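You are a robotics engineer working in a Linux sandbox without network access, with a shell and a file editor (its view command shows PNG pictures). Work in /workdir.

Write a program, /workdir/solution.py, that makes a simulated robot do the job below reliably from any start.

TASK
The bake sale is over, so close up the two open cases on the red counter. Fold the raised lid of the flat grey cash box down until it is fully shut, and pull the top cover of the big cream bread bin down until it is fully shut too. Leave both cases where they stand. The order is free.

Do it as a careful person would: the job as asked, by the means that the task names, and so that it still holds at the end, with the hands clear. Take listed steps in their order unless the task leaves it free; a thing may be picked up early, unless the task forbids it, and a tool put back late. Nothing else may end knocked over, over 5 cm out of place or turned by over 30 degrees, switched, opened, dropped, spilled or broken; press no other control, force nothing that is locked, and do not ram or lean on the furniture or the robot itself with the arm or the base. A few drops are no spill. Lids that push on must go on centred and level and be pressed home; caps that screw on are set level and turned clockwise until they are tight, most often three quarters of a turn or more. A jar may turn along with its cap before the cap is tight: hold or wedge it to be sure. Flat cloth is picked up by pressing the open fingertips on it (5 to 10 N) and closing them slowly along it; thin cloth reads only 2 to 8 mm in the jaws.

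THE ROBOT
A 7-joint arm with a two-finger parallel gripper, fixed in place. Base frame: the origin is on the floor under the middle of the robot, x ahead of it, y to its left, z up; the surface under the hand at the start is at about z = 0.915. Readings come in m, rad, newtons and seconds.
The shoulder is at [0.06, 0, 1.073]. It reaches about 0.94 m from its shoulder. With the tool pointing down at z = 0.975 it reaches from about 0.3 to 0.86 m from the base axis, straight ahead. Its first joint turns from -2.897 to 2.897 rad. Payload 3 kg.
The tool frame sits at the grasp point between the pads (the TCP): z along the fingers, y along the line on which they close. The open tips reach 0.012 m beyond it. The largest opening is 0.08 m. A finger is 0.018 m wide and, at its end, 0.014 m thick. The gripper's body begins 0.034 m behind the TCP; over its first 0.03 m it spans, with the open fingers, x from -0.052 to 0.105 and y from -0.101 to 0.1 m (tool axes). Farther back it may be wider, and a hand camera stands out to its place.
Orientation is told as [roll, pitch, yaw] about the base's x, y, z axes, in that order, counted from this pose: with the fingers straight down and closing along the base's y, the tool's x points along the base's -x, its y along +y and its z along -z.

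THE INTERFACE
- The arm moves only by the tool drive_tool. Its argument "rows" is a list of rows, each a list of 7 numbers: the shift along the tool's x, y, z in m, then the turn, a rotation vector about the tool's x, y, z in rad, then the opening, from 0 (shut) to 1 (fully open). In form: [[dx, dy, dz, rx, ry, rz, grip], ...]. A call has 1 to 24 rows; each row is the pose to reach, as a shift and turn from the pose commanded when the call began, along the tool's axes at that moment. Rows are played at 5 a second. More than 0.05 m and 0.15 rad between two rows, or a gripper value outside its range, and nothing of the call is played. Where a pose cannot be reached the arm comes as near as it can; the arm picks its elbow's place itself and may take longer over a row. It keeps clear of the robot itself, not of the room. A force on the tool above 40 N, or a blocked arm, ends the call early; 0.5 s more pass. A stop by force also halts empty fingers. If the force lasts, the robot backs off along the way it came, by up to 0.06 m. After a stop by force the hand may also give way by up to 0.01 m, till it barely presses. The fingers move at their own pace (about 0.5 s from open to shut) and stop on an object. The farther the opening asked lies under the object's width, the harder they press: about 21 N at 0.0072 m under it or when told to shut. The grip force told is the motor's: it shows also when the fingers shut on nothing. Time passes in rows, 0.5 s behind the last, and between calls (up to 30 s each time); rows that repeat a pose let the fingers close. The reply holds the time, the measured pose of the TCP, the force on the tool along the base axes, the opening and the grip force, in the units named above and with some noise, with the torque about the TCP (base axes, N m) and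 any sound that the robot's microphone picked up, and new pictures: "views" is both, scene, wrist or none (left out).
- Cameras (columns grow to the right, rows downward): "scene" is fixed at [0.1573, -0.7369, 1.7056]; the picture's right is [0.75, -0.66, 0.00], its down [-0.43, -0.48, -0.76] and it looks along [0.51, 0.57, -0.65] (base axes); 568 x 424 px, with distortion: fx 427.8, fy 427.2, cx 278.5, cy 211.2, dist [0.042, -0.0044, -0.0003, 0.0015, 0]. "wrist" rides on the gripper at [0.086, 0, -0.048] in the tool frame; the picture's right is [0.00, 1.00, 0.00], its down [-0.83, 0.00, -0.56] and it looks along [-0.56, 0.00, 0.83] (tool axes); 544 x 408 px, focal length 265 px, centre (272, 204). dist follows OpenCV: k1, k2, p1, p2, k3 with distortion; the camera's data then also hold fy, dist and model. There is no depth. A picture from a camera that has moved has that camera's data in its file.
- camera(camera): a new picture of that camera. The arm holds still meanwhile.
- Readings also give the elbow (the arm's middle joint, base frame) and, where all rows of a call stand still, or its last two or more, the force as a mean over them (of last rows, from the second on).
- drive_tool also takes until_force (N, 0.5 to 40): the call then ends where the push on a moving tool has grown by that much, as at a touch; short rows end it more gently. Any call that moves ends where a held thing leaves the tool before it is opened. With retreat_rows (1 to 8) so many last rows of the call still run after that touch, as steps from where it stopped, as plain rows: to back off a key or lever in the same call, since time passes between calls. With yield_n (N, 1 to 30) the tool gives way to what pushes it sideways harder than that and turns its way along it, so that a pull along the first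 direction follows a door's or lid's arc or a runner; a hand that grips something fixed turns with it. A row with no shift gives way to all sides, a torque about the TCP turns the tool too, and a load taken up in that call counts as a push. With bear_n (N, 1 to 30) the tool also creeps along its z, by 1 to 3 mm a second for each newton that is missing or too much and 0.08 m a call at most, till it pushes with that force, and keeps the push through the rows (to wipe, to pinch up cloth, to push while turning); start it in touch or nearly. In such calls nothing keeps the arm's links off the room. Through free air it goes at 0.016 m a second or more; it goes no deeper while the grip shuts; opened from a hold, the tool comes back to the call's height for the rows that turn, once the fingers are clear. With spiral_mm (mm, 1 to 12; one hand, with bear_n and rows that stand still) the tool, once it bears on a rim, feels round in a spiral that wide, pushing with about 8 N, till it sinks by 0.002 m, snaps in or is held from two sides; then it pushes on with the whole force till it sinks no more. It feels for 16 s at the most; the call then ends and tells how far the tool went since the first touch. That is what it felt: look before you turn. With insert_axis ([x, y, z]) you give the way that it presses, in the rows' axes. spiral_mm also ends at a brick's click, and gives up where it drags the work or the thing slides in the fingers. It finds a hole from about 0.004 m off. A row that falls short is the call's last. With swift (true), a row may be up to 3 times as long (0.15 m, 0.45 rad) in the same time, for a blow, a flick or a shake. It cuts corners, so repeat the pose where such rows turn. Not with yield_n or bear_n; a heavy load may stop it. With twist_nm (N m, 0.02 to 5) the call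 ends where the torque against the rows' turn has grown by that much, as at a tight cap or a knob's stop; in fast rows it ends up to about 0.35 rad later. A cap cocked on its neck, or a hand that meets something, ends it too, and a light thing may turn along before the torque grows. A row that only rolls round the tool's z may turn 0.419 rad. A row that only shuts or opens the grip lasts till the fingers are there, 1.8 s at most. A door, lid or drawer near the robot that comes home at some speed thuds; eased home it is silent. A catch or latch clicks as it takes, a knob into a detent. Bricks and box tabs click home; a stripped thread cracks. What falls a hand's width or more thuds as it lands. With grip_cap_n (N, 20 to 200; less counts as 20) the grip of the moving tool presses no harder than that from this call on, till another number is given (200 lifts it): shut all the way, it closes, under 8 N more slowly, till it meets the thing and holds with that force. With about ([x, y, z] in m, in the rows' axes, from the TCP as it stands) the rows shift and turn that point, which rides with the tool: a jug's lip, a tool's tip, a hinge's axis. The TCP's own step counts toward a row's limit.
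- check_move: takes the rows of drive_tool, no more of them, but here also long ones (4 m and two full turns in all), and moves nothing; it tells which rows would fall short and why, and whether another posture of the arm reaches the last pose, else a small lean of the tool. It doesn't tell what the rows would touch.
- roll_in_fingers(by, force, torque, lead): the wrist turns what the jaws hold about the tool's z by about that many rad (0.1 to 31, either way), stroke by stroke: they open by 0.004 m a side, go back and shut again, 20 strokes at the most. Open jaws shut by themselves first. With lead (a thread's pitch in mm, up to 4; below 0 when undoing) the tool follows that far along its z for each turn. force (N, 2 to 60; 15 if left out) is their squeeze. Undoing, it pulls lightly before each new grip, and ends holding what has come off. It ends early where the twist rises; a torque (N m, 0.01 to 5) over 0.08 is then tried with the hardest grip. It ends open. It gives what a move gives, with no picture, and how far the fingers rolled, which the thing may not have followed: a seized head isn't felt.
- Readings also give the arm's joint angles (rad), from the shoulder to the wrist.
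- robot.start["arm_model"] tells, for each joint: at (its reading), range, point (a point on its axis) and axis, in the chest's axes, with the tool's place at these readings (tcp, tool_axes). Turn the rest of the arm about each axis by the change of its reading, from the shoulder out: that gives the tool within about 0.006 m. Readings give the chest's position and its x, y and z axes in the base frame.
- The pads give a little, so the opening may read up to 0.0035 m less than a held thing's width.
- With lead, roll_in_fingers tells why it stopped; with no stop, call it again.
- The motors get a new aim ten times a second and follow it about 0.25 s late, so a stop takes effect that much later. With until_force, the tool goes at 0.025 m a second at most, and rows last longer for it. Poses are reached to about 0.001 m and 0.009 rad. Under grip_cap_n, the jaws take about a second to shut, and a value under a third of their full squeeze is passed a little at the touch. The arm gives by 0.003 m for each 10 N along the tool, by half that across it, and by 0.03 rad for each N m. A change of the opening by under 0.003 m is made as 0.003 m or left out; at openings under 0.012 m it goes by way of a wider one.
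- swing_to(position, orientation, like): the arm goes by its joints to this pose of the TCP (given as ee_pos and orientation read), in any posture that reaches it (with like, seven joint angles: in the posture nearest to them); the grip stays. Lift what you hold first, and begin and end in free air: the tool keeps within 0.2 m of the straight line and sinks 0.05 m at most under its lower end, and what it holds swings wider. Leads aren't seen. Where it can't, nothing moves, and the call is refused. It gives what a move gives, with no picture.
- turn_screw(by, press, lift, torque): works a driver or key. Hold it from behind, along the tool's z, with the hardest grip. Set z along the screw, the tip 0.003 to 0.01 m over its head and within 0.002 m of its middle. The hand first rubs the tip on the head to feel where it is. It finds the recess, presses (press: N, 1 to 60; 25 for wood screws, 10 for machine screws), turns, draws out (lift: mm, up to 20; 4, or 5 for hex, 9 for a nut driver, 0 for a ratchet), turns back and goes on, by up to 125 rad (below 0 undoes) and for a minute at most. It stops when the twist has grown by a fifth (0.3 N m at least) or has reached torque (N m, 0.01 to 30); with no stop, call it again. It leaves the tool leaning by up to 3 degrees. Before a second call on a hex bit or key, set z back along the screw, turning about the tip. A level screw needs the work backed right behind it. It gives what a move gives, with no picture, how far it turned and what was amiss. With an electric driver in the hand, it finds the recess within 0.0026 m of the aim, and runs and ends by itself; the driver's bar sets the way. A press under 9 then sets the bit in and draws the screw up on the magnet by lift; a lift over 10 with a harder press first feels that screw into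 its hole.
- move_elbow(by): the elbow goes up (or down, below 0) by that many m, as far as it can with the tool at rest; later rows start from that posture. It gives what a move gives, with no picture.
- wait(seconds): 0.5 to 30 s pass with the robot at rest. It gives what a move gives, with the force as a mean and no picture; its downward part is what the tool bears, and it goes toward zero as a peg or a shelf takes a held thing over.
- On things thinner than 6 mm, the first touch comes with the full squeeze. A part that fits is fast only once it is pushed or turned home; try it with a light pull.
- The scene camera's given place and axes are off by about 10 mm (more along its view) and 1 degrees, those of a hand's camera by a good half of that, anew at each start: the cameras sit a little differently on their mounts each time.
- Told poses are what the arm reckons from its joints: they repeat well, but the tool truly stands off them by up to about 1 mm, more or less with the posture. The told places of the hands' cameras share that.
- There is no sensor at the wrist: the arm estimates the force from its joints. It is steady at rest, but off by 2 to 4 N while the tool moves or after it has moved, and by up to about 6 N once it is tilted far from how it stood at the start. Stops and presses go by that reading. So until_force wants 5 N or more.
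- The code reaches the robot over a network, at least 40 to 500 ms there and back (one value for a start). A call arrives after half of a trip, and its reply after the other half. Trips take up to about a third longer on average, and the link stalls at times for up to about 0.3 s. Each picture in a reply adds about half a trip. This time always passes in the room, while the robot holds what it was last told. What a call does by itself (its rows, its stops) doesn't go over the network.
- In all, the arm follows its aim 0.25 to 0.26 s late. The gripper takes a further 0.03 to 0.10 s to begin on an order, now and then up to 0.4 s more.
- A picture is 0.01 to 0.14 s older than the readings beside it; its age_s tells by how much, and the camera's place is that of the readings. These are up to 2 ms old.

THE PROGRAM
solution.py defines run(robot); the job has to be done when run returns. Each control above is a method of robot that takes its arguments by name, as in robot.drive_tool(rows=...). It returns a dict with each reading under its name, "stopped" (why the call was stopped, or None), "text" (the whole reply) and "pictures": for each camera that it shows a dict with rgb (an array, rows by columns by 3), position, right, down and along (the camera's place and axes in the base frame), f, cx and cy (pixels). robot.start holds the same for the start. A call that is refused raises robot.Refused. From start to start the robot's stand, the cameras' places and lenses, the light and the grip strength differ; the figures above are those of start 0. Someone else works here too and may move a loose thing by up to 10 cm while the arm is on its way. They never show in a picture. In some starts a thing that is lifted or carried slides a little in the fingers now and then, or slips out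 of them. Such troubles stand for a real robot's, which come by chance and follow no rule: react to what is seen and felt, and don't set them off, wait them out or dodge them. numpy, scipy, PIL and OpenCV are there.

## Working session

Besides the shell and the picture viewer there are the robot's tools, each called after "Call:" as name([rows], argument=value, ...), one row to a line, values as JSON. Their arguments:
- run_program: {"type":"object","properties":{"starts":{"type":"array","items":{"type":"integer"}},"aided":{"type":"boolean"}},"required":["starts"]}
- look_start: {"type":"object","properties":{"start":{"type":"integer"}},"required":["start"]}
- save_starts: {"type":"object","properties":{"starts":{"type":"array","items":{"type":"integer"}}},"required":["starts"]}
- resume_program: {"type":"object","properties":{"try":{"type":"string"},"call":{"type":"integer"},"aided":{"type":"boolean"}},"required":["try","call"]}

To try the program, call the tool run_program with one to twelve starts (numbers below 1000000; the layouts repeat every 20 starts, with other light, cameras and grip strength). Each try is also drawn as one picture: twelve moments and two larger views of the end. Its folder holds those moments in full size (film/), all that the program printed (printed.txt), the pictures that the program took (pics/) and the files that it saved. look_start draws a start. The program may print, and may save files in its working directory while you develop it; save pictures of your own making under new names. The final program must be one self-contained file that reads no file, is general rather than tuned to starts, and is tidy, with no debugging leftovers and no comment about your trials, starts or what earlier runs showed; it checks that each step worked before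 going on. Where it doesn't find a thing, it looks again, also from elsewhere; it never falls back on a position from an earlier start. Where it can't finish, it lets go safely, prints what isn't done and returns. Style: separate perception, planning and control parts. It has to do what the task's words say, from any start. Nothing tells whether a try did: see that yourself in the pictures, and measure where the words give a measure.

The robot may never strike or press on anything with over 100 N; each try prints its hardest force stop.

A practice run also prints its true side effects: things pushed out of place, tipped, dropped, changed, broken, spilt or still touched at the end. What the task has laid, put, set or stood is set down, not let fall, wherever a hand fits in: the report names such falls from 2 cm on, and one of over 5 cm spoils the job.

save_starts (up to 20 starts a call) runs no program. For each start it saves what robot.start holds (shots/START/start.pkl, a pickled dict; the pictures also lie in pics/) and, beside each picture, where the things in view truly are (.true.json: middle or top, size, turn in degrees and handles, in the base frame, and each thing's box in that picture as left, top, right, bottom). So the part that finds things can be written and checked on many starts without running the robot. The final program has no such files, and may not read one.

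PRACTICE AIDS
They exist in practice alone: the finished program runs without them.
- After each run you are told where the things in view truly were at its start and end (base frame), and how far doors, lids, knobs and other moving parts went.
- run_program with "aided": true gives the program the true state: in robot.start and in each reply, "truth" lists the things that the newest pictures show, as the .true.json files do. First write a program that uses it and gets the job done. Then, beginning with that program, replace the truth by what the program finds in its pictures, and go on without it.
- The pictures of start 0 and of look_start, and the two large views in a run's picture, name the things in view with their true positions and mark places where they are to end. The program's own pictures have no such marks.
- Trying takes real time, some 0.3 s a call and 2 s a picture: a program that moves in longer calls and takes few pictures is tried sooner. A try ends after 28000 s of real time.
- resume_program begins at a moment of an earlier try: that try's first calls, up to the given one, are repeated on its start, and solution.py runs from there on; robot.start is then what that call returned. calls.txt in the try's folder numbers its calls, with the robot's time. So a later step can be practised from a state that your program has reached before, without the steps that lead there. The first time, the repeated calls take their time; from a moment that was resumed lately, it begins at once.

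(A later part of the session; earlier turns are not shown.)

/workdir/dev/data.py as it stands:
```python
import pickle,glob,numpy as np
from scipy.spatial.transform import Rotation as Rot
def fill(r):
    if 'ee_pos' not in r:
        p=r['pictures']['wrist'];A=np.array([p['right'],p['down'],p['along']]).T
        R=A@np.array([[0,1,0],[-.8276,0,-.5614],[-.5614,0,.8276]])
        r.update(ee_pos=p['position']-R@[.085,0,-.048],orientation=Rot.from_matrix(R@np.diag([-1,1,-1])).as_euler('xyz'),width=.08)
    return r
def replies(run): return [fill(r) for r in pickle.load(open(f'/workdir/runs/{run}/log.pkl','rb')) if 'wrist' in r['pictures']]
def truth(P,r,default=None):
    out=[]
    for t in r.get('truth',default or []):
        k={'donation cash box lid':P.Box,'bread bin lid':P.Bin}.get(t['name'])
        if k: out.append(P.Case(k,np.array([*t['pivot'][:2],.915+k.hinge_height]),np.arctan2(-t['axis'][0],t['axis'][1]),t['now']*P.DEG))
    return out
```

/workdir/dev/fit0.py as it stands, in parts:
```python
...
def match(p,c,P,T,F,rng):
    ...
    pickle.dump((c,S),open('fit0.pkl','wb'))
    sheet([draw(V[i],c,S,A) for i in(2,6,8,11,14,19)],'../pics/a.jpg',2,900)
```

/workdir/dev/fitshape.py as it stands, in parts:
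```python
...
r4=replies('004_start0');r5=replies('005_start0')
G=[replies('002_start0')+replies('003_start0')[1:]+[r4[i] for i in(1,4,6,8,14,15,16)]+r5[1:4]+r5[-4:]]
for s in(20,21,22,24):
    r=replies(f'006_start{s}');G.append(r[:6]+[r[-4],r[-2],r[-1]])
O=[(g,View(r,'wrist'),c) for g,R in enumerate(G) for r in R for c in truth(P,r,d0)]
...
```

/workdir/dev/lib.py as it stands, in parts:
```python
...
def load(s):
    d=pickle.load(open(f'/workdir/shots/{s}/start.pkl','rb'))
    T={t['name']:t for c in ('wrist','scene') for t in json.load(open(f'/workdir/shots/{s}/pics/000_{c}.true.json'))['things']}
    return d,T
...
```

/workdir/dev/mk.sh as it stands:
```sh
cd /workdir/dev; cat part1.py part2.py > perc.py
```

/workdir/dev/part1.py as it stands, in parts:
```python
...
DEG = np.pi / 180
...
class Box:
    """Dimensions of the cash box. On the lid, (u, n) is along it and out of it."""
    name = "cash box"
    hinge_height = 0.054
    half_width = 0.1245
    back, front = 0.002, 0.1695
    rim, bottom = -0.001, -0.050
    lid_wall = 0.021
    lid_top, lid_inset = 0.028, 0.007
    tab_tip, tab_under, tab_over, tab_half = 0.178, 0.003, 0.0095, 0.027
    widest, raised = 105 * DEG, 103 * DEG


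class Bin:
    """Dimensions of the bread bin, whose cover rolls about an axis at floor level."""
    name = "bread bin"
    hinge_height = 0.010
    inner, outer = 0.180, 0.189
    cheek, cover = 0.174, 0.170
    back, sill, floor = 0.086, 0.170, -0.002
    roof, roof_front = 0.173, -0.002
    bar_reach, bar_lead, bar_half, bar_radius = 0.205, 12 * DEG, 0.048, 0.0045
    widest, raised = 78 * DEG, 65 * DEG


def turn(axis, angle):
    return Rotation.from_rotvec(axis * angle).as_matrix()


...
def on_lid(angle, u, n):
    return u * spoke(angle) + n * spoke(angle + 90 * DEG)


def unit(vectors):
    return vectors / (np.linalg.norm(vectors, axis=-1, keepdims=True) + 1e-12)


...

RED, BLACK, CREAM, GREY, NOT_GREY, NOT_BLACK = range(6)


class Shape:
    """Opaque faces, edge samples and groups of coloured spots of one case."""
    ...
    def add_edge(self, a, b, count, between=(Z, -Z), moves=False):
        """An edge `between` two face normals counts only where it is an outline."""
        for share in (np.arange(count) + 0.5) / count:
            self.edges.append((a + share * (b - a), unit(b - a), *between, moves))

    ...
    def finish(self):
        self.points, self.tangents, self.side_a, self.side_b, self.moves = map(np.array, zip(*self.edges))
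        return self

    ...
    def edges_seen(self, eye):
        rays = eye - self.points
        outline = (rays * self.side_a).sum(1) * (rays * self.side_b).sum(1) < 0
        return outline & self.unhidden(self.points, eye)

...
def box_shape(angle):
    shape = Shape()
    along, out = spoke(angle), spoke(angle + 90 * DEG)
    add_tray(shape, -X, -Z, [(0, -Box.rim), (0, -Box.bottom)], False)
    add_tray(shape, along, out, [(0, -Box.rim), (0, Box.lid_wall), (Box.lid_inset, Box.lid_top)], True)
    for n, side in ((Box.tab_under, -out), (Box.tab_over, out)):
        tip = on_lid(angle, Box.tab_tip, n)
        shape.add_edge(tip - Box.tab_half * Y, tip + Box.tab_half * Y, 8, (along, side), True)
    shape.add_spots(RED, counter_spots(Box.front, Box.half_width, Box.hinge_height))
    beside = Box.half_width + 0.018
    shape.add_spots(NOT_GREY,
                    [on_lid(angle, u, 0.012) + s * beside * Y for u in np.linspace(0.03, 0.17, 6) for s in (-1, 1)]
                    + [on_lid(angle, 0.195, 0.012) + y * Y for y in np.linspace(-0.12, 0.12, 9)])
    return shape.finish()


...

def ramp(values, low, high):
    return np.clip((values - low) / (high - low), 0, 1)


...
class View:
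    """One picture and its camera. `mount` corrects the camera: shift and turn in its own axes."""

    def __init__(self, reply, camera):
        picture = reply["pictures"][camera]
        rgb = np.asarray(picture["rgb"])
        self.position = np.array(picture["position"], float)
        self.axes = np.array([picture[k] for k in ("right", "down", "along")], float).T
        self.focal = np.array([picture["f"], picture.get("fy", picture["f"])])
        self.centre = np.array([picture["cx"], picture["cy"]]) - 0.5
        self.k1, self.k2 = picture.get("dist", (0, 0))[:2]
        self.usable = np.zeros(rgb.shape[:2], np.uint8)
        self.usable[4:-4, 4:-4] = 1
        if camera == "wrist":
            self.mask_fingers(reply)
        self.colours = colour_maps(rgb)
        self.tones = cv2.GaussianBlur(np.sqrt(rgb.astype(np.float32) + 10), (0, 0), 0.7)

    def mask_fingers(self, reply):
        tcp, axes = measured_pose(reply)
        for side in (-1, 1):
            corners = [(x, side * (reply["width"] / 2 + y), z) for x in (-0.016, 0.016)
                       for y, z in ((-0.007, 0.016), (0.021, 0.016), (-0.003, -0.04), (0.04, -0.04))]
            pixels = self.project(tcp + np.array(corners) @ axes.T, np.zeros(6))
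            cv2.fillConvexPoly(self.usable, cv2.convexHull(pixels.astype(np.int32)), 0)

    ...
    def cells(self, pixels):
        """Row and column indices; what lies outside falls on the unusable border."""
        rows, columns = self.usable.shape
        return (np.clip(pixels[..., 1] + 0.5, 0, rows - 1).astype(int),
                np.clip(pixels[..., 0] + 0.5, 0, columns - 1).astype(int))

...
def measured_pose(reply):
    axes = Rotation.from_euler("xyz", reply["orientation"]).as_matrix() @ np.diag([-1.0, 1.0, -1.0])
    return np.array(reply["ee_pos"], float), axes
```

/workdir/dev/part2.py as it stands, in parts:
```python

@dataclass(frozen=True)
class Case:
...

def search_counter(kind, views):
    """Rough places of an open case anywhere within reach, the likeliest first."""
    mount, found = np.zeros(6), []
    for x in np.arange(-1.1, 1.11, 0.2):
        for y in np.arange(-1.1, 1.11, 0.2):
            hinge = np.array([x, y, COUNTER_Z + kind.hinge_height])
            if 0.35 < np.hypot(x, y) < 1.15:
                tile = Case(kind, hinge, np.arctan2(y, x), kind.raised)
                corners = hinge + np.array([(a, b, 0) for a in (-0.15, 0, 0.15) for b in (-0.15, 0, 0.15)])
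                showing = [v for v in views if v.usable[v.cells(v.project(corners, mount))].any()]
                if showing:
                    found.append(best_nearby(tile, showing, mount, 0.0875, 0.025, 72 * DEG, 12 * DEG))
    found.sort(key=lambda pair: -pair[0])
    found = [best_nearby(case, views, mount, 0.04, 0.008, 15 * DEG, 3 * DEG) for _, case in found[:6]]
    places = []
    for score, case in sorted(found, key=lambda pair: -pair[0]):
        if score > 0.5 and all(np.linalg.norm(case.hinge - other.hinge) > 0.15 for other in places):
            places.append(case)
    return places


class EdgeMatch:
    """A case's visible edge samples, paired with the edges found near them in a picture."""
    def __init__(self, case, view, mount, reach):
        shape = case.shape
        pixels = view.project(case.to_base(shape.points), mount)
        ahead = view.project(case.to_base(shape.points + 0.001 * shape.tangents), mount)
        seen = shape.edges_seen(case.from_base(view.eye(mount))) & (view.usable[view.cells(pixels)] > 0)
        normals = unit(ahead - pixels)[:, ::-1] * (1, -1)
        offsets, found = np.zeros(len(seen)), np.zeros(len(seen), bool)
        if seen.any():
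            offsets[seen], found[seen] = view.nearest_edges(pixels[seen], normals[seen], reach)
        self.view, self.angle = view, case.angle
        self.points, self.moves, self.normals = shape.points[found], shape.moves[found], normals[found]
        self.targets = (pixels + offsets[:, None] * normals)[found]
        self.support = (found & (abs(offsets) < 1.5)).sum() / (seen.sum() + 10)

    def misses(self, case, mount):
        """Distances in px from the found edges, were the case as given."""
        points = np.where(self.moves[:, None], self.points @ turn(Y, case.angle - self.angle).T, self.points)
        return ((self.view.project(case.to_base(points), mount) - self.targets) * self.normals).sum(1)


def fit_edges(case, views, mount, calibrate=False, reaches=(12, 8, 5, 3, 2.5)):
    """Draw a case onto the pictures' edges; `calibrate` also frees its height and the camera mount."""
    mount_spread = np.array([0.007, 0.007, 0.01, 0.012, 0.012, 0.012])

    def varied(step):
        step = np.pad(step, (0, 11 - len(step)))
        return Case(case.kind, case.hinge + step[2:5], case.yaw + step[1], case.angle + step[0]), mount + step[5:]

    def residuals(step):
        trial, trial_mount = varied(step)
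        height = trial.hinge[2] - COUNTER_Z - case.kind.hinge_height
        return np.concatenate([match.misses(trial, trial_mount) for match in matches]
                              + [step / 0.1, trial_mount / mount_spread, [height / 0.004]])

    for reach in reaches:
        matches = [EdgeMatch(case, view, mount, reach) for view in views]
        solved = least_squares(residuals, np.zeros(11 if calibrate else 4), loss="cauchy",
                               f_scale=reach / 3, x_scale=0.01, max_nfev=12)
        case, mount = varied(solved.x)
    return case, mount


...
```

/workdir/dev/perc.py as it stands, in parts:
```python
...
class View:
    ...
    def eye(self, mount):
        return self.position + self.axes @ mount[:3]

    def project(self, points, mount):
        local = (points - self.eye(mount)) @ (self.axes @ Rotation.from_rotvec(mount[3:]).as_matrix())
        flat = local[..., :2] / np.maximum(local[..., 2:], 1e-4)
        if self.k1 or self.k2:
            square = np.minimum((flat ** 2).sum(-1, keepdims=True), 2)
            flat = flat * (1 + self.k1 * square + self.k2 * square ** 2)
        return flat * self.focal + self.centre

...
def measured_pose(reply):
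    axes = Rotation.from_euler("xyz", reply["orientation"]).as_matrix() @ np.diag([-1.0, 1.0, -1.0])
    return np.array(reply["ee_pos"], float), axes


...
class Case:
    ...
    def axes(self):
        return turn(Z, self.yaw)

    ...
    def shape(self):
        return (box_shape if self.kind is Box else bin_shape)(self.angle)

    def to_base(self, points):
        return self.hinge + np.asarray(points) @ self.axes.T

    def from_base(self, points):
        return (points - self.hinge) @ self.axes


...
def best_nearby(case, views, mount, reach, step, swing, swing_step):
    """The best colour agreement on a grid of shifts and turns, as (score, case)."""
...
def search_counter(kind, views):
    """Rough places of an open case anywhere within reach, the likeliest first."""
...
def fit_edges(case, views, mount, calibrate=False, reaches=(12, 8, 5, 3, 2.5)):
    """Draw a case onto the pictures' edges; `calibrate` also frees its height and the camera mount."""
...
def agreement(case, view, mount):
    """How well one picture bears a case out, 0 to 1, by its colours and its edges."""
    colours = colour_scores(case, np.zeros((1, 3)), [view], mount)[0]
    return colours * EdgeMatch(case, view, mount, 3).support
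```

```bash
cd /workdir/dev; python3 - <<'E'
s=open('part1.py').read()
for a,b in [("half_width = 0.1245","half_width = 0.1234"),("0.002, 0.1695","0.0075, 0.1691"),("-0.001, -0.050","0.0, -0.042"),("0.028, 0.007","0.030, 0.009"),("tab_tip, tab_under, tab_over, tab_half = 0.178, 0.003, 0.0095, 0.027","tab_tip, tab_back, tab_half = 0.177, 0.0095, 0.027"),("0.180, 0.189","0.180, 0.1886"),("0.174, 0.170","0.1747, 0.171"),("0.086, 0.170, -0.002","0.0853, 0.1705, 0.0"),("0.173, -0.002","0.175, 0.0"),("0.048, 0.0045","0.048, 0.004"),
('''    for n, side in ((Box.tab_under, -out), (Box.tab_over, out)):
        tip = on_lid(angle, Box.tab_tip, n)
        shape.add_edge(tip - Box.tab_half * Y, tip + Box.tab_half * Y, 8, (along, side), True)
''','''    tab = on_lid(angle, Box.tab_tip, Box.tab_back)
    shape.add_edge(tab - Box.tab_half * Y, tab + Box.tab_half * Y, 8, (along, out), True)
''')]:
    assert a in s,a; s=s.replace(a,b)
open('part1.py','w').write(s)
E
sh mk.sh; cat > t_cal.py <<'E'
import perc as P
from perc import *
from data import *
import time
np.set_printoptions(precision=1,suppress=True,linewidth=200)
for s in(20,21,22,24):
    R=replies(f'006_start{s}');T=truth(P,R[1])[0];c0=search_counter(Box,[View(R[0],c) for c in('scene','wrist')])[0]
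    V=[View(r,'wrist') for r in R[1:7]];Z6=np.zeros(6)
    c1=best_nearby(c0,[V[1]],Z6,.04,.008,15*DEG,3*DEG)[1];c1,_=fit_edges(c1,[V[1]],Z6)
    for use in([1,2],[1,2,3],[0,1,2,3],[1,2,4],[1,2,3,4]):
        t=time.process_time();c,m=fit_edges(c1,[V[i] for i in use],Z6,True,(16,12,8,5,3,2.5,2.5));t=time.process_time()-t
        c2,_=fit_edges(c,[V[4]],m,reaches=(5,3,2.5))
        tab=lambda c:c.to_base(on_lid(c.angle,.177,.0095))
        print(s,use,'hinge',1000*T.from_base(c.hinge),'tab',1000*(tab(c)-tab(T))@T.axes,1000*(tab(c2)-tab(T))@T.axes,'yaw %.1f ang %.1f %.1f'%((c.yaw-T.yaw)/DEG,c.angle/DEG,c2.angle/DEG),m*1000,[round(float(agreement(c,V[i],m)),2) for i in use],'%.1f'%t)
E
export OMP_NUM_THREADS=1 OPENBLAS_NUM_THREADS=1; time python3 t_cal.py
```

```text
20 [1, 2] hinge [ 1.1 -0.2 -0. ] tab [ 3.5 -0.7 -0.7] [-1.   1.8 -0.6] yaw -0.5 ang 103.7 103.6 [ 6.1  4.1  1.8  7.7 -0.4  3.9] [0.73, 0.74] 0.1
20 [1, 2, 3] hinge [0.4 0.4 0.4] tab [-0.5  0.5  0.6] [ 2.   1.8 -0.4] yaw 0.1 ang 102.6 103.8 [ 3.7  1.4  0.9  0.2  7.6 -4. ] [0.73, 0.74, 0.67] 0.1
20 [0, 1, 2, 3] hinge [0.2 0.2 0.7] tab [-1.   0.2  1. ] [-2.8 -0.3  0.5] yaw 0.0 ang 102.5 103.1 [ 4.8  1.2  0.8 -0.8  4.2 -3.6] [0.67, 0.73, 0.74, 0.65] 0.2
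20 [1, 2, 4] hinge [ 1.7  1.  -2.7] tab [ 2.4  1.3 -2.9] [ 4.   2.1 -3.3] yaw 0.3 ang 103.1 103.5 [ 5.3 -0.3  3.9  0.2  4.9 -6.4] [0.73, 0.74, 0.55] 0.1
20 [1, 2, 3, 4] hinge [ 0.5  0.6 -0.2] tab [ 0.4  0.9 -0.2] [ 3.4  2.1 -1. ] yaw 0.3 ang 102.9 103.8 [ 3.4  0.5  1.3 -1.4  8.7 -6.1] [0.73, 0.74, 0.62, 0.55] 0.2
21 [1, 2] hinge [-2.8  0.7  0.6] tab [ 1.   1.6 -0.5] [-8.9 -5.1  1.5] yaw 0.9 ang 104.2 101.8 [  2.   -0.6   2.8   4.2  -0.8 -15.5] [0.76, 0.75] 0.1
21 [1, 2, 3] hinge [-5.  -0.9  6.6] tab [-7.2 -0.5  7.2] [-11.   -3.9   7.3] yaw 0.6 ang 102.2 102.0 [-1.3  3.9 -3.1  6.8  3.1 -9.1] [0.69, 0.72, 0.71] 0.1
21 [0, 1, 2, 3] hinge [-3.6 -0.9  4.4] tab [-5.6 -0.7  5. ] [-1.8 -1.   4.7] yaw 0.2 ang 102.2 102.6 [  5.4   1.5   0.6   3.4 -14.   -9.7] [0.75, 0.76, 0.69, 0.68] 0.2
21 [1, 2, 4] hinge [ 1.1  1.1 -5.2] tab [ 4.6  1.4 -6.2] [ 5.7  1.9 -6.5] yaw 0.3 ang 104.1 104.4 [ 2.9 -1.3  9.   8.9 -3.  -6.9] [0.69, 0.75, 0.51] 0.1
21 [1, 2, 3, 4] hinge [-3.  -0.2  3.6] tab [-2.9  0.2  3.6] [3.5 2.8 1.9] yaw 0.4 ang 102.9 104.8 [-3.5  3.6 -0.5  8.8  8.7 -4.6] [0.65, 0.72, 0.66, 0.5] 0.2
22 [1, 2] hinge [-0.8  1.9 -0.4] tab [-1.   2.4 -0.3] [-0.2  1.2 -0.4] yaw 0.7 ang 102.8 102.9 [-4.2 -2.9 -5.5 -5.1  3.4 -7.3] [0.78, 0.75] 0.1
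22 [1, 2, 3] hinge [-3.4  0.2  5.5] tab [-5.4  0.5  6. ] [-4.7  0.6  5.3] yaw 0.3 ang 102.2 103.0 [ -6.2   1.8 -11.6  -0.8   4.5  -3. ] [0.78, 0.75, 0.77] 0.1
22 [0, 1, 2, 3] hinge [-2.3  0.2  3.9] tab [-3.9  0.   4.3] [-1.3  2.3  3.1] yaw -0.2 ang 102.4 103.8 [-3.   0.6 -9.5 -2.4 -3.5  1.8] [0.61, 0.78, 0.75, 0.67] 0.2
22 [1, 2, 4] hinge [ 0.7  1.8 -2.5] tab [ 0.4  2.1 -2.4] [ 0.2  1.8 -2.4] yaw 0.3 ang 102.8 102.7 [-2.4 -3.4 -3.  -4.  -1.2 -3.6] [0.78, 0.76, 0.5] 0.1
22 [1, 2, 3, 4] hinge [-3.2  0.6  4.9] tab [-4.9  1.   5.4] [-2.9  1.2  4.8] yaw 0.6 ang 102.3 103.1 [ -6.7   1.1 -11.2  -1.9   6.   -5.4] [0.77, 0.75, 0.74, 0.48] 0.2
24 [1, 2] hinge [-2.2 -0.1 -0.1] tab [-5.6  0.5  0.9] [-0.8 -1.9  0. ] yaw 0.7 ang 101.8 102.8 [-4.2 -6.6 -3.  -0.8 13.4 -8.8] [0.75, 0.73] 0.1
24 [1, 2, 3] hinge [-4.6 -2.2  6.2] tab [-8.  -2.2  7.1] [-1.8 -0.3  5.3] yaw -0.0 ang 101.8 103.9 [-4.  -1.3 -9.1  4.1  7.4  1.4] [0.76, 0.72, 0.8] 0.1
24 [0, 1, 2, 3] hinge [-4.6 -1.9  5.6] tab [-8.  -1.8  6.5] [-11.1  -7.    4.9] yaw 0.1 ang 101.8 103.7 [ 1.8 -3.4 -7.7  0.1 -6.3 -6.7] [0.75, 0.73, 0.73, 0.68] 0.2
24 [1, 2, 4] hinge [ 0.7  0.4 -4.6] tab [ 3.3  0.5 -5.4] [ 5.2  1.4 -5.9] yaw 0.1 ang 103.8 104.4 [-0.2 -6.8  1.4  4.   2.  -1.8] [0.7, 0.73, 0.56] 0.1
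24 [1, 2, 3, 4] hinge [-4.2 -1.7  5.5] tab [-6.7 -1.6  6.2] [-5.4 -1.2  5.7] yaw 0.1 ang 102.1 102.7 [-5.8 -1.1 -8.8  5.  11.9  0.8] [0.74, 0.71, 0.79, 0.51] 0.2
real	0m8.261s
user	0m8.095s
sys	0m0.156s
```

```bash
cd /workdir/dev; python3 - <<'E'
import perc as P
from perc import *
from data import *
M=pickle.load(open('M.pkl','rb'))
L=[]
for r,m in ((replies('003_start0')[7],M[0]),(replies('006_start22')[2],M[3])):
    v=View(r,'wrist');k=4;im=r['pictures']['wrist']['rgb'][280:408,40:504]
    im=cv2.resize((255*(im/255)**.6).astype(np.uint8),None,fx=k,fy=k,interpolation=cv2.INTER_CUBIC)
    t,A=measured_pose(r)
    for s in(-1,1):
        for p in [(.009,.04,.012),(.009,.054,.012),(-.009,.04,.012),(.009,.04,-.006),(-.009,.04,-.006),(.009,.06,-.01),(.009,.066,-.034)]:
            q=v.project(t+A@(np.array(p)*[1,s,1]),m);cv2.circle(im,tuple(np.round((q-[40,280]+.5)*k-.5).astype(int)),3,(0,255,0),-1)
    L.append(im)
cv2.imwrite('../pics/a.jpg',np.vstack(L)[:,:,::-1])
E
```

```text
(no output)
```

View /workdir/pics/a.jpg

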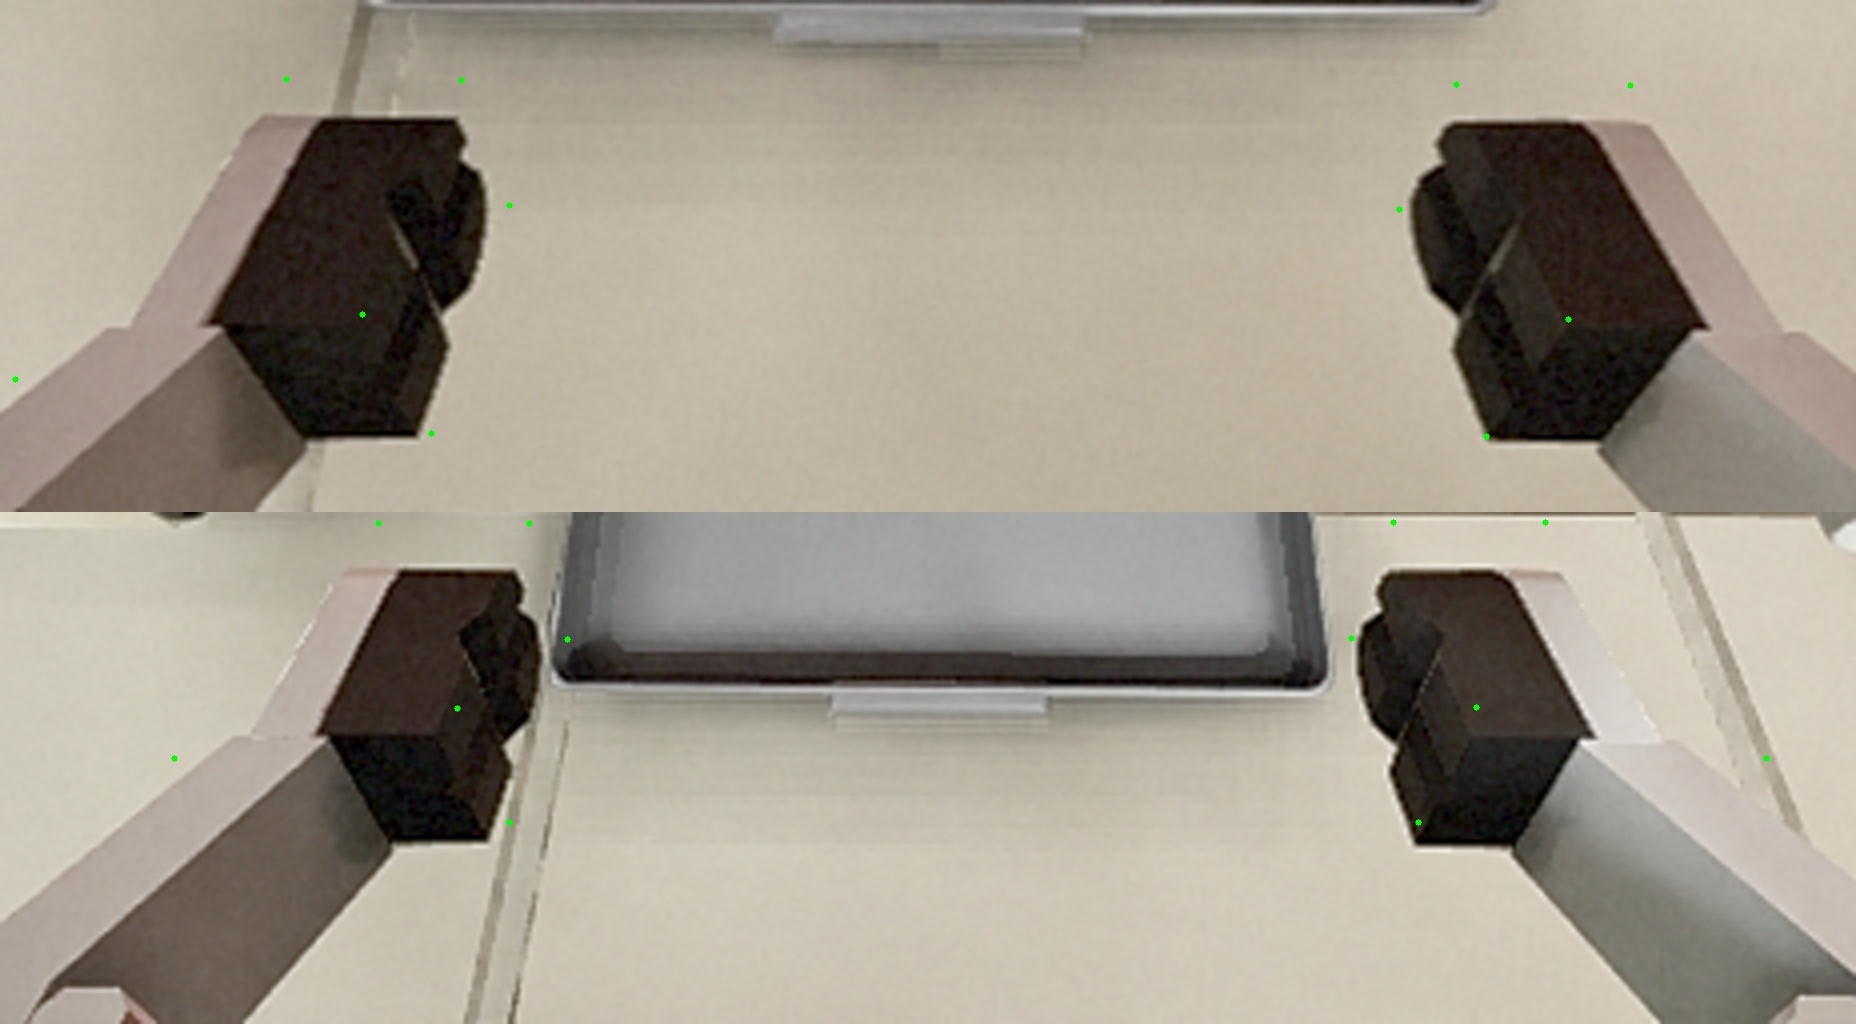

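```bash
cd /workdir/dev; python3 - <<'E'
import perc as P
from perc import *
from data import *
np.set_printoptions(precision=1,suppress=True,linewidth=200)
M=pickle.load(open('M.pkl','rb'))
xs=np.array([9,9,9,-9,-9,-9,-9,-9,-9,-9,9])/1000
def back(r,m,pts):
    v=View(r,'wrist');t,A=measured_pose(r)
    q=(np.array(pts)+.5)/4-.5+[40,280];d=np.c_[(q-v.centre)/v.focal,np.ones(len(q))]@(v.axes@Rotation.from_rotvec(m[3:]).as_matrix()).T@A;o=(v.eye(m)-t)@A
    p=1000*(o+d*((xs-o[0])/d[:,0])[:,None]);p[:,1]=abs(p[:,1]);return p
r=replies('003_start0')[7];r2=replies('006_start22')[2]
Q=[back(r,M[0],[(212,324),(318,119),(457,119),(480,175),(486,215),(474,275),(443,312),(448,345),(417,436),(305,437),(226,328)]),
back(r,M[0],[(1706,327),(1588,122),(1449,123),(1418,178),(1411,215),(1428,282),(1460,316),(1454,348),(1487,440),(1600,441),(1690,331)]),
back(r2,M[3],np.array([(319,735),(396,570),(518,571),(536,622),(541,655),(533,710),(505,741),(512,768),(487,840),(392,842),(331,738)])-[0,512]),
back(r2,M[3],np.array([(1593,737),(1506,570),(1385,572),(1363,622),(1357,655),(1368,708),(1396,742),(1390,770),(1417,844),(1512,846),(1578,741)])-[0,512])]
print(np.mean(Q,0).round(1).tolist());print([(q-np.mean(Q,0)).mean(0) for q in Q])
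E
```

```text
[[9.0, 49.0, -7.4], [9.0, 49.2, 7.7], [9.0, 38.4, 7.6], [-9.0, 43.0, 14.4], [-9.0, 41.2, 10.7], [-9.0, 40.3, 5.1], [-9.0, 41.9, 2.0], [-9.0, 40.4, -0.5], [-9.0, 40.4, -6.9], [-9.0, 48.7, -7.0], [9.0, 47.9, -7.7]]
[array([-0. ,  0.6,  0.7]), array([-0. , -0.3,  0.8]), array([-0. ,  0.9, -0.7]), array([ 0. , -1.2, -0.8])]
```

```bash
cd /workdir/dev; python3 - <<'E'
s=open('part1.py').read()
def rep(a,b):
    global s
    assert a in s,a; s=s.replace(a,b)
rep('''def turn(axis, angle):''','''class Hand:
    """Dimensions of the gripper, in tool axes."""
    full_opening = 0.08
    tip = 0.012
    fingers_down = np.diag([-1.0, 1.0, -1.0])
    # A black finger pad as the hand camera sees it; y counts outward from the jaw's face.
    pad_outline = np.array([(9, 9.0, -7.4), (9, 9.2, 7.7), (9, -1.6, 7.6), (-9, 3.0, 14.4),
                            (-9, 1.2, 10.7), (-9, 0.3, 5.1), (-9, 1.9, 2.0), (-9, 0.4, -0.5),
                            (-9, 0.4, -6.9), (-9, 8.7, -7.0), (9, 7.9, -7.7)]) / 1000


def turn(axis, angle):''')
rep('''def ramp(''','''class Pads:
    """The finger pads: a known shape that shows how the hand camera really sits."""
    angle = 0.0

    def __init__(self, readings):
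        self.tcp, self.axes = measured_pose(readings)
        self.half_opening = readings["width"] / 2
        self.shape = Shape()
        for side in (-1, 1):
            outline = ((Hand.pad_outline + self.half_opening * Y) * (1, side, 1))[::side]
            for a, b in zip(outline, outline[1:]):
                self.shape.add_edge(a, b, int(min(np.linalg.norm((b - a)[1:]), 0.012) / 0.002) + 2)
        self.shape.finish()

    def to_base(self, points):
        return self.tcp + np.asarray(points) @ self.axes.T

    def from_base(self, points):
        return (points - self.tcp) @ self.axes


def ramp(''')
rep('''    def __init__(self, reply, camera):
        picture = reply["pictures"][camera]
''','''    def __init__(self, picture, pads=None):
''')
rep('''        if camera == "wrist":
            self.mask_fingers(reply)
''','''        self.usable_for_pads, self.pads = self.usable.copy(), pads
        if pads:
            self.mask_fingers()
''')
rep('''    def mask_fingers(self, reply):
        tcp, axes = measured_pose(reply)
''','''    def mask_fingers(self):
''')
rep('reply["width"] / 2 + y','self.pads.half_opening + y')
rep('tcp + np.array(corners) @ axes.T, np.zeros(6)','self.pads.to_base(corners), AS_GIVEN')
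rep('''as_matrix() @ np.diag([-1.0, 1.0, -1.0])''','as_matrix() @ Hand.fingers_down')
rep('''= range(6)
''','''= range(6)
AS_GIVEN = np.zeros(6)
''')
open('part1.py','w').write(s)
s=open('part2.py').read()
rep('''        seen = shape.edges_seen(case.from_base(view.eye(mount))) & (view.usable[view.cells(pixels)] > 0)''','''        usable = view.usable_for_pads if case is view.pads else view.usable
        seen = shape.edges_seen(case.from_base(view.eye(mount))) & (usable[view.cells(pixels)] > 0)''')
rep('''def search_counter(kind, views):
    """Rough places of an open case anywhere within reach, the likeliest first."""
    mount, found = np.zeros(6), []''','''def search_counter(kind, angle, views, mount):
    """Rough places of a case anywhere within reach, the likeliest first."""
    found = []''')
rep("kind.raised)","angle)")
rep("@dataclass(frozen=True)","@dataclass(frozen=True, eq=False)")
rep('''        return np.concatenate([match.misses(trial, trial_mount) for match in matches]
''','''        return np.concatenate([match.misses(trial, trial_mount) for match in matches]
                              + [match.misses(match.view.pads, trial_mount) for match in pad_matches]
''')
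rep('''        solved =''','''        pad_matches = [EdgeMatch(view.pads, view, mount, min(reach, 6)) for view in views if calibrate]
        solved =''')
s+='''

def mount_from_pads(views):
    """The hand camera's rough shift: the one that lays the pads' outline on dark-to-light steps."""
    line = np.arange(-0.018, 0.0181, 0.001)
    shifts = np.stack(np.meshgrid(line, line, 1.5 * line[::2]), -1).reshape(-1, 3)
    contrast = np.zeros(len(shifts))
    for view in views:
        pads, grey = view.pads, view.tones.mean(2)
        points = pads.to_base(pads.shape.points)
        ahead = pads.to_base(pads.shape.points + 0.001 * pads.shape.tangents)
        outward = 2.5 * unit(view.project(ahead, AS_GIVEN) - view.project(points, AS_GIVEN))[:, ::-1] * (-1, 1)
        pixels = view.project(points - (shifts @ view.axes.T)[:, None], AS_GIVEN)
        step = grey[view.cells(pixels + outward)] - grey[view.cells(pixels - outward)]
        contrast += np.clip(step, -3, 3).sum(1)
    return np.concatenate([shifts[contrast.argmax()], np.zeros(3)])


def with_seen_angle(case, views, mount):
    """The case with the lid angle that the pictures bear out best."""
    angles = [case.angle, *np.arange(0, case.kind.widest + 1e-6, 3 * DEG)]
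    return max((replace(case, angle=angle) for angle in angles),
               key=lambda option: sum(agreement(option, view, mount) for view in views))


def relocate(case, view, mount):
    """Find a case again in a new picture; it may have been moved, and its lid may have swung."""
    guesses = [case]
    for angle in (0.0, case.kind.raised):
        _, rough = best_nearby(replace(case, angle=angle), [view], mount, 0.135, 0.015, 30 * DEG, 6 * DEG)
        guesses.append(best_nearby(rough, [view], mount, 0.016, 0.004, 6 * DEG, 2 * DEG)[1])
    fits = [fit_edges(guess, [view], mount)[0] for guess in guesses]
    best = max(fits, key=lambda fit: agreement(fit, view, mount))
    return fit_edges(with_seen_angle(best, [view], mount), [view], mount, reaches=(6, 4, 3))[0]
'''
open('part2.py','w').write(s)
E
cat >> data.py <<'E'
def view(P,r,c='wrist'): return P.View(r['pictures'][c],P.Pads(r) if c=='wrist' else None)
E
sh mk.sh; cat > t_cal.py <<'E'
import perc as P
from perc import *
from data import *
import time
np.set_printoptions(precision=1,suppress=True,linewidth=200)
for s in(20,21,22,24):
    R=replies(f'006_start{s}');T=truth(P,R[1])[0];c0=search_counter(Box,Box.raised,[view(P,R[0],c) for c in('scene','wrist')],AS_GIVEN)[0]
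    V=[view(P,r) for r in R[1:7]];t=time.process_time();Z6=mount_from_pads(V[:1]);t1=time.process_time()
    c1=relocate(c0,V[1],Z6);print(Z6*1000,t1-t,time.process_time()-t1)
    for use in([1,2],[1,2,4],[1,2,3,4]):
        t=time.process_time();c,m=fit_edges(c1,[V[i] for i in use],Z6,True,(12,8,5,3,2.5,2.5));t=time.process_time()-t
        tab=lambda c:c.to_base(on_lid(c.angle,.177,.0095))
        print(s,use,'hinge',1000*T.from_base(c.hinge),'tab',1000*(tab(c)-tab(T))@T.axes,'yaw %.1f ang %.1f'%((c.yaw-T.yaw)/DEG,c.angle/DEG),m*1000,[round(float(agreement(c,V[i],m)),2) for i in use],'%.2f'%EdgeMatch(V[1].pads,V[1],m,3).support)
E
export OMP_NUM_THREADS=1 OPENBLAS_NUM_THREADS=1; time python3 t_cal.py
```

```text
[5. 2. 3. 0. 0. 0.] 0.26880674399999993 0.36298871900000007
20 [1, 2] hinge [ 0.7  0.4 -0.5] tab [ 2.6  0.5 -1. ] yaw 0.1 ang 103.5 [ 4.3  1.8  1.6  2.8  5.9 -2.8] [0.72, 0.74] 0.89
20 [1, 2, 4] hinge [ 0.6  0.6 -0.6] tab [ 0.6  0.9 -0.6] yaw 0.3 ang 102.9 [ 4.1  1.8  1.6  2.9  7.1 -4.5] [0.72, 0.74, 0.54] 0.89
20 [1, 2, 3, 4] hinge [ 0.7  0.6 -0.4] tab [ 0.2  0.8 -0.2] yaw 0.2 ang 102.7 [ 4.1  1.7  1.6  2.   7.  -4.7] [0.73, 0.74, 0.66, 0.53] 0.89
[1. 2. 6. 0. 0. 0.] 0.17934583900000023 0.25827243899999974
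21 [1, 2] hinge [-0.3  0.5 -1.5] tab [ 2.2  0.5 -2.2] yaw 0.1 ang 103.7 [ 0.5  3.   5.3 14.9  0.4 -2.9] [0.64, 0.73] 0.87
21 [1, 2, 4] hinge [-0.4  0.6 -1.5] tab [ 0.6  0.7 -1.8] yaw 0.2 ang 103.2 [ 0.4  3.   5.3 14.9  1.1 -3.8] [0.64, 0.73, 0.5] 0.87
21 [1, 2, 3, 4] hinge [-0.1  0.6 -1.1] tab [ 0.3  0.8 -1.2] yaw 0.2 ang 103.0 [ 0.6  2.8  5.3 12.7 -0.2 -3.4] [0.66, 0.74, 0.65, 0.5] 0.87
[-2. -1. -6.  0.  0.  0.] 0.30015385599999966 0.24716840500000004
22 [1, 2] hinge [-0.2  1.3 -0.1] tab [ 0.1  1.3 -0.2] yaw 0.0 ang 103.0 [-1.5 -0.5 -5.2  0.3 -5.  -0.4] [0.78, 0.76] 0.89
22 [1, 2, 4] hinge [-0.4  1.4 -0.7] tab [-2.   1.7 -0.2] yaw 0.3 ang 102.3 [-1.9 -0.4 -5.3  1.4 -3.  -2.9] [0.78, 0.75, 0.48] 0.91
22 [1, 2, 3, 4] hinge [-0.1  1.1  0.1] tab [-0.5  1.2  0.2] yaw 0.1 ang 102.8 [-1.5 -0.6 -5.2 -0.5 -5.8 -1.3] [0.77, 0.74, 0.67, 0.37] 0.90
[-1. -4.  0.  0.  0.  0.] 0.16978512499999976 0.2497917360000006
24 [1, 2] hinge [-0.7 -0.4 -1.2] tab [-4.5 -0.4 -0.1] yaw 0.0 ang 101.6 [-2.2 -3.5 -1.4  8.1  6.7 -2. ] [0.74, 0.74] 0.87
24 [1, 2, 4] hinge [-0.5  0.1 -1.9] tab [ 1.1  0.3 -2.4] yaw 0.2 ang 103.5 [-2.1 -3.4 -1.5  9.4  5.8 -2.2] [0.64, 0.74, 0.53] 0.87
24 [1, 2, 3, 4] hinge [-0.2 -0.8 -0.7] tab [-2.5 -0.9 -0. ] yaw -0.0 ang 102.1 [-1.7 -3.8 -1.3  5.5  2.9 -0.3] [0.73, 0.72, 0.69, 0.52] 0.87
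real	0m7.934s
user	0m7.421s
sys	0m0.512s
```

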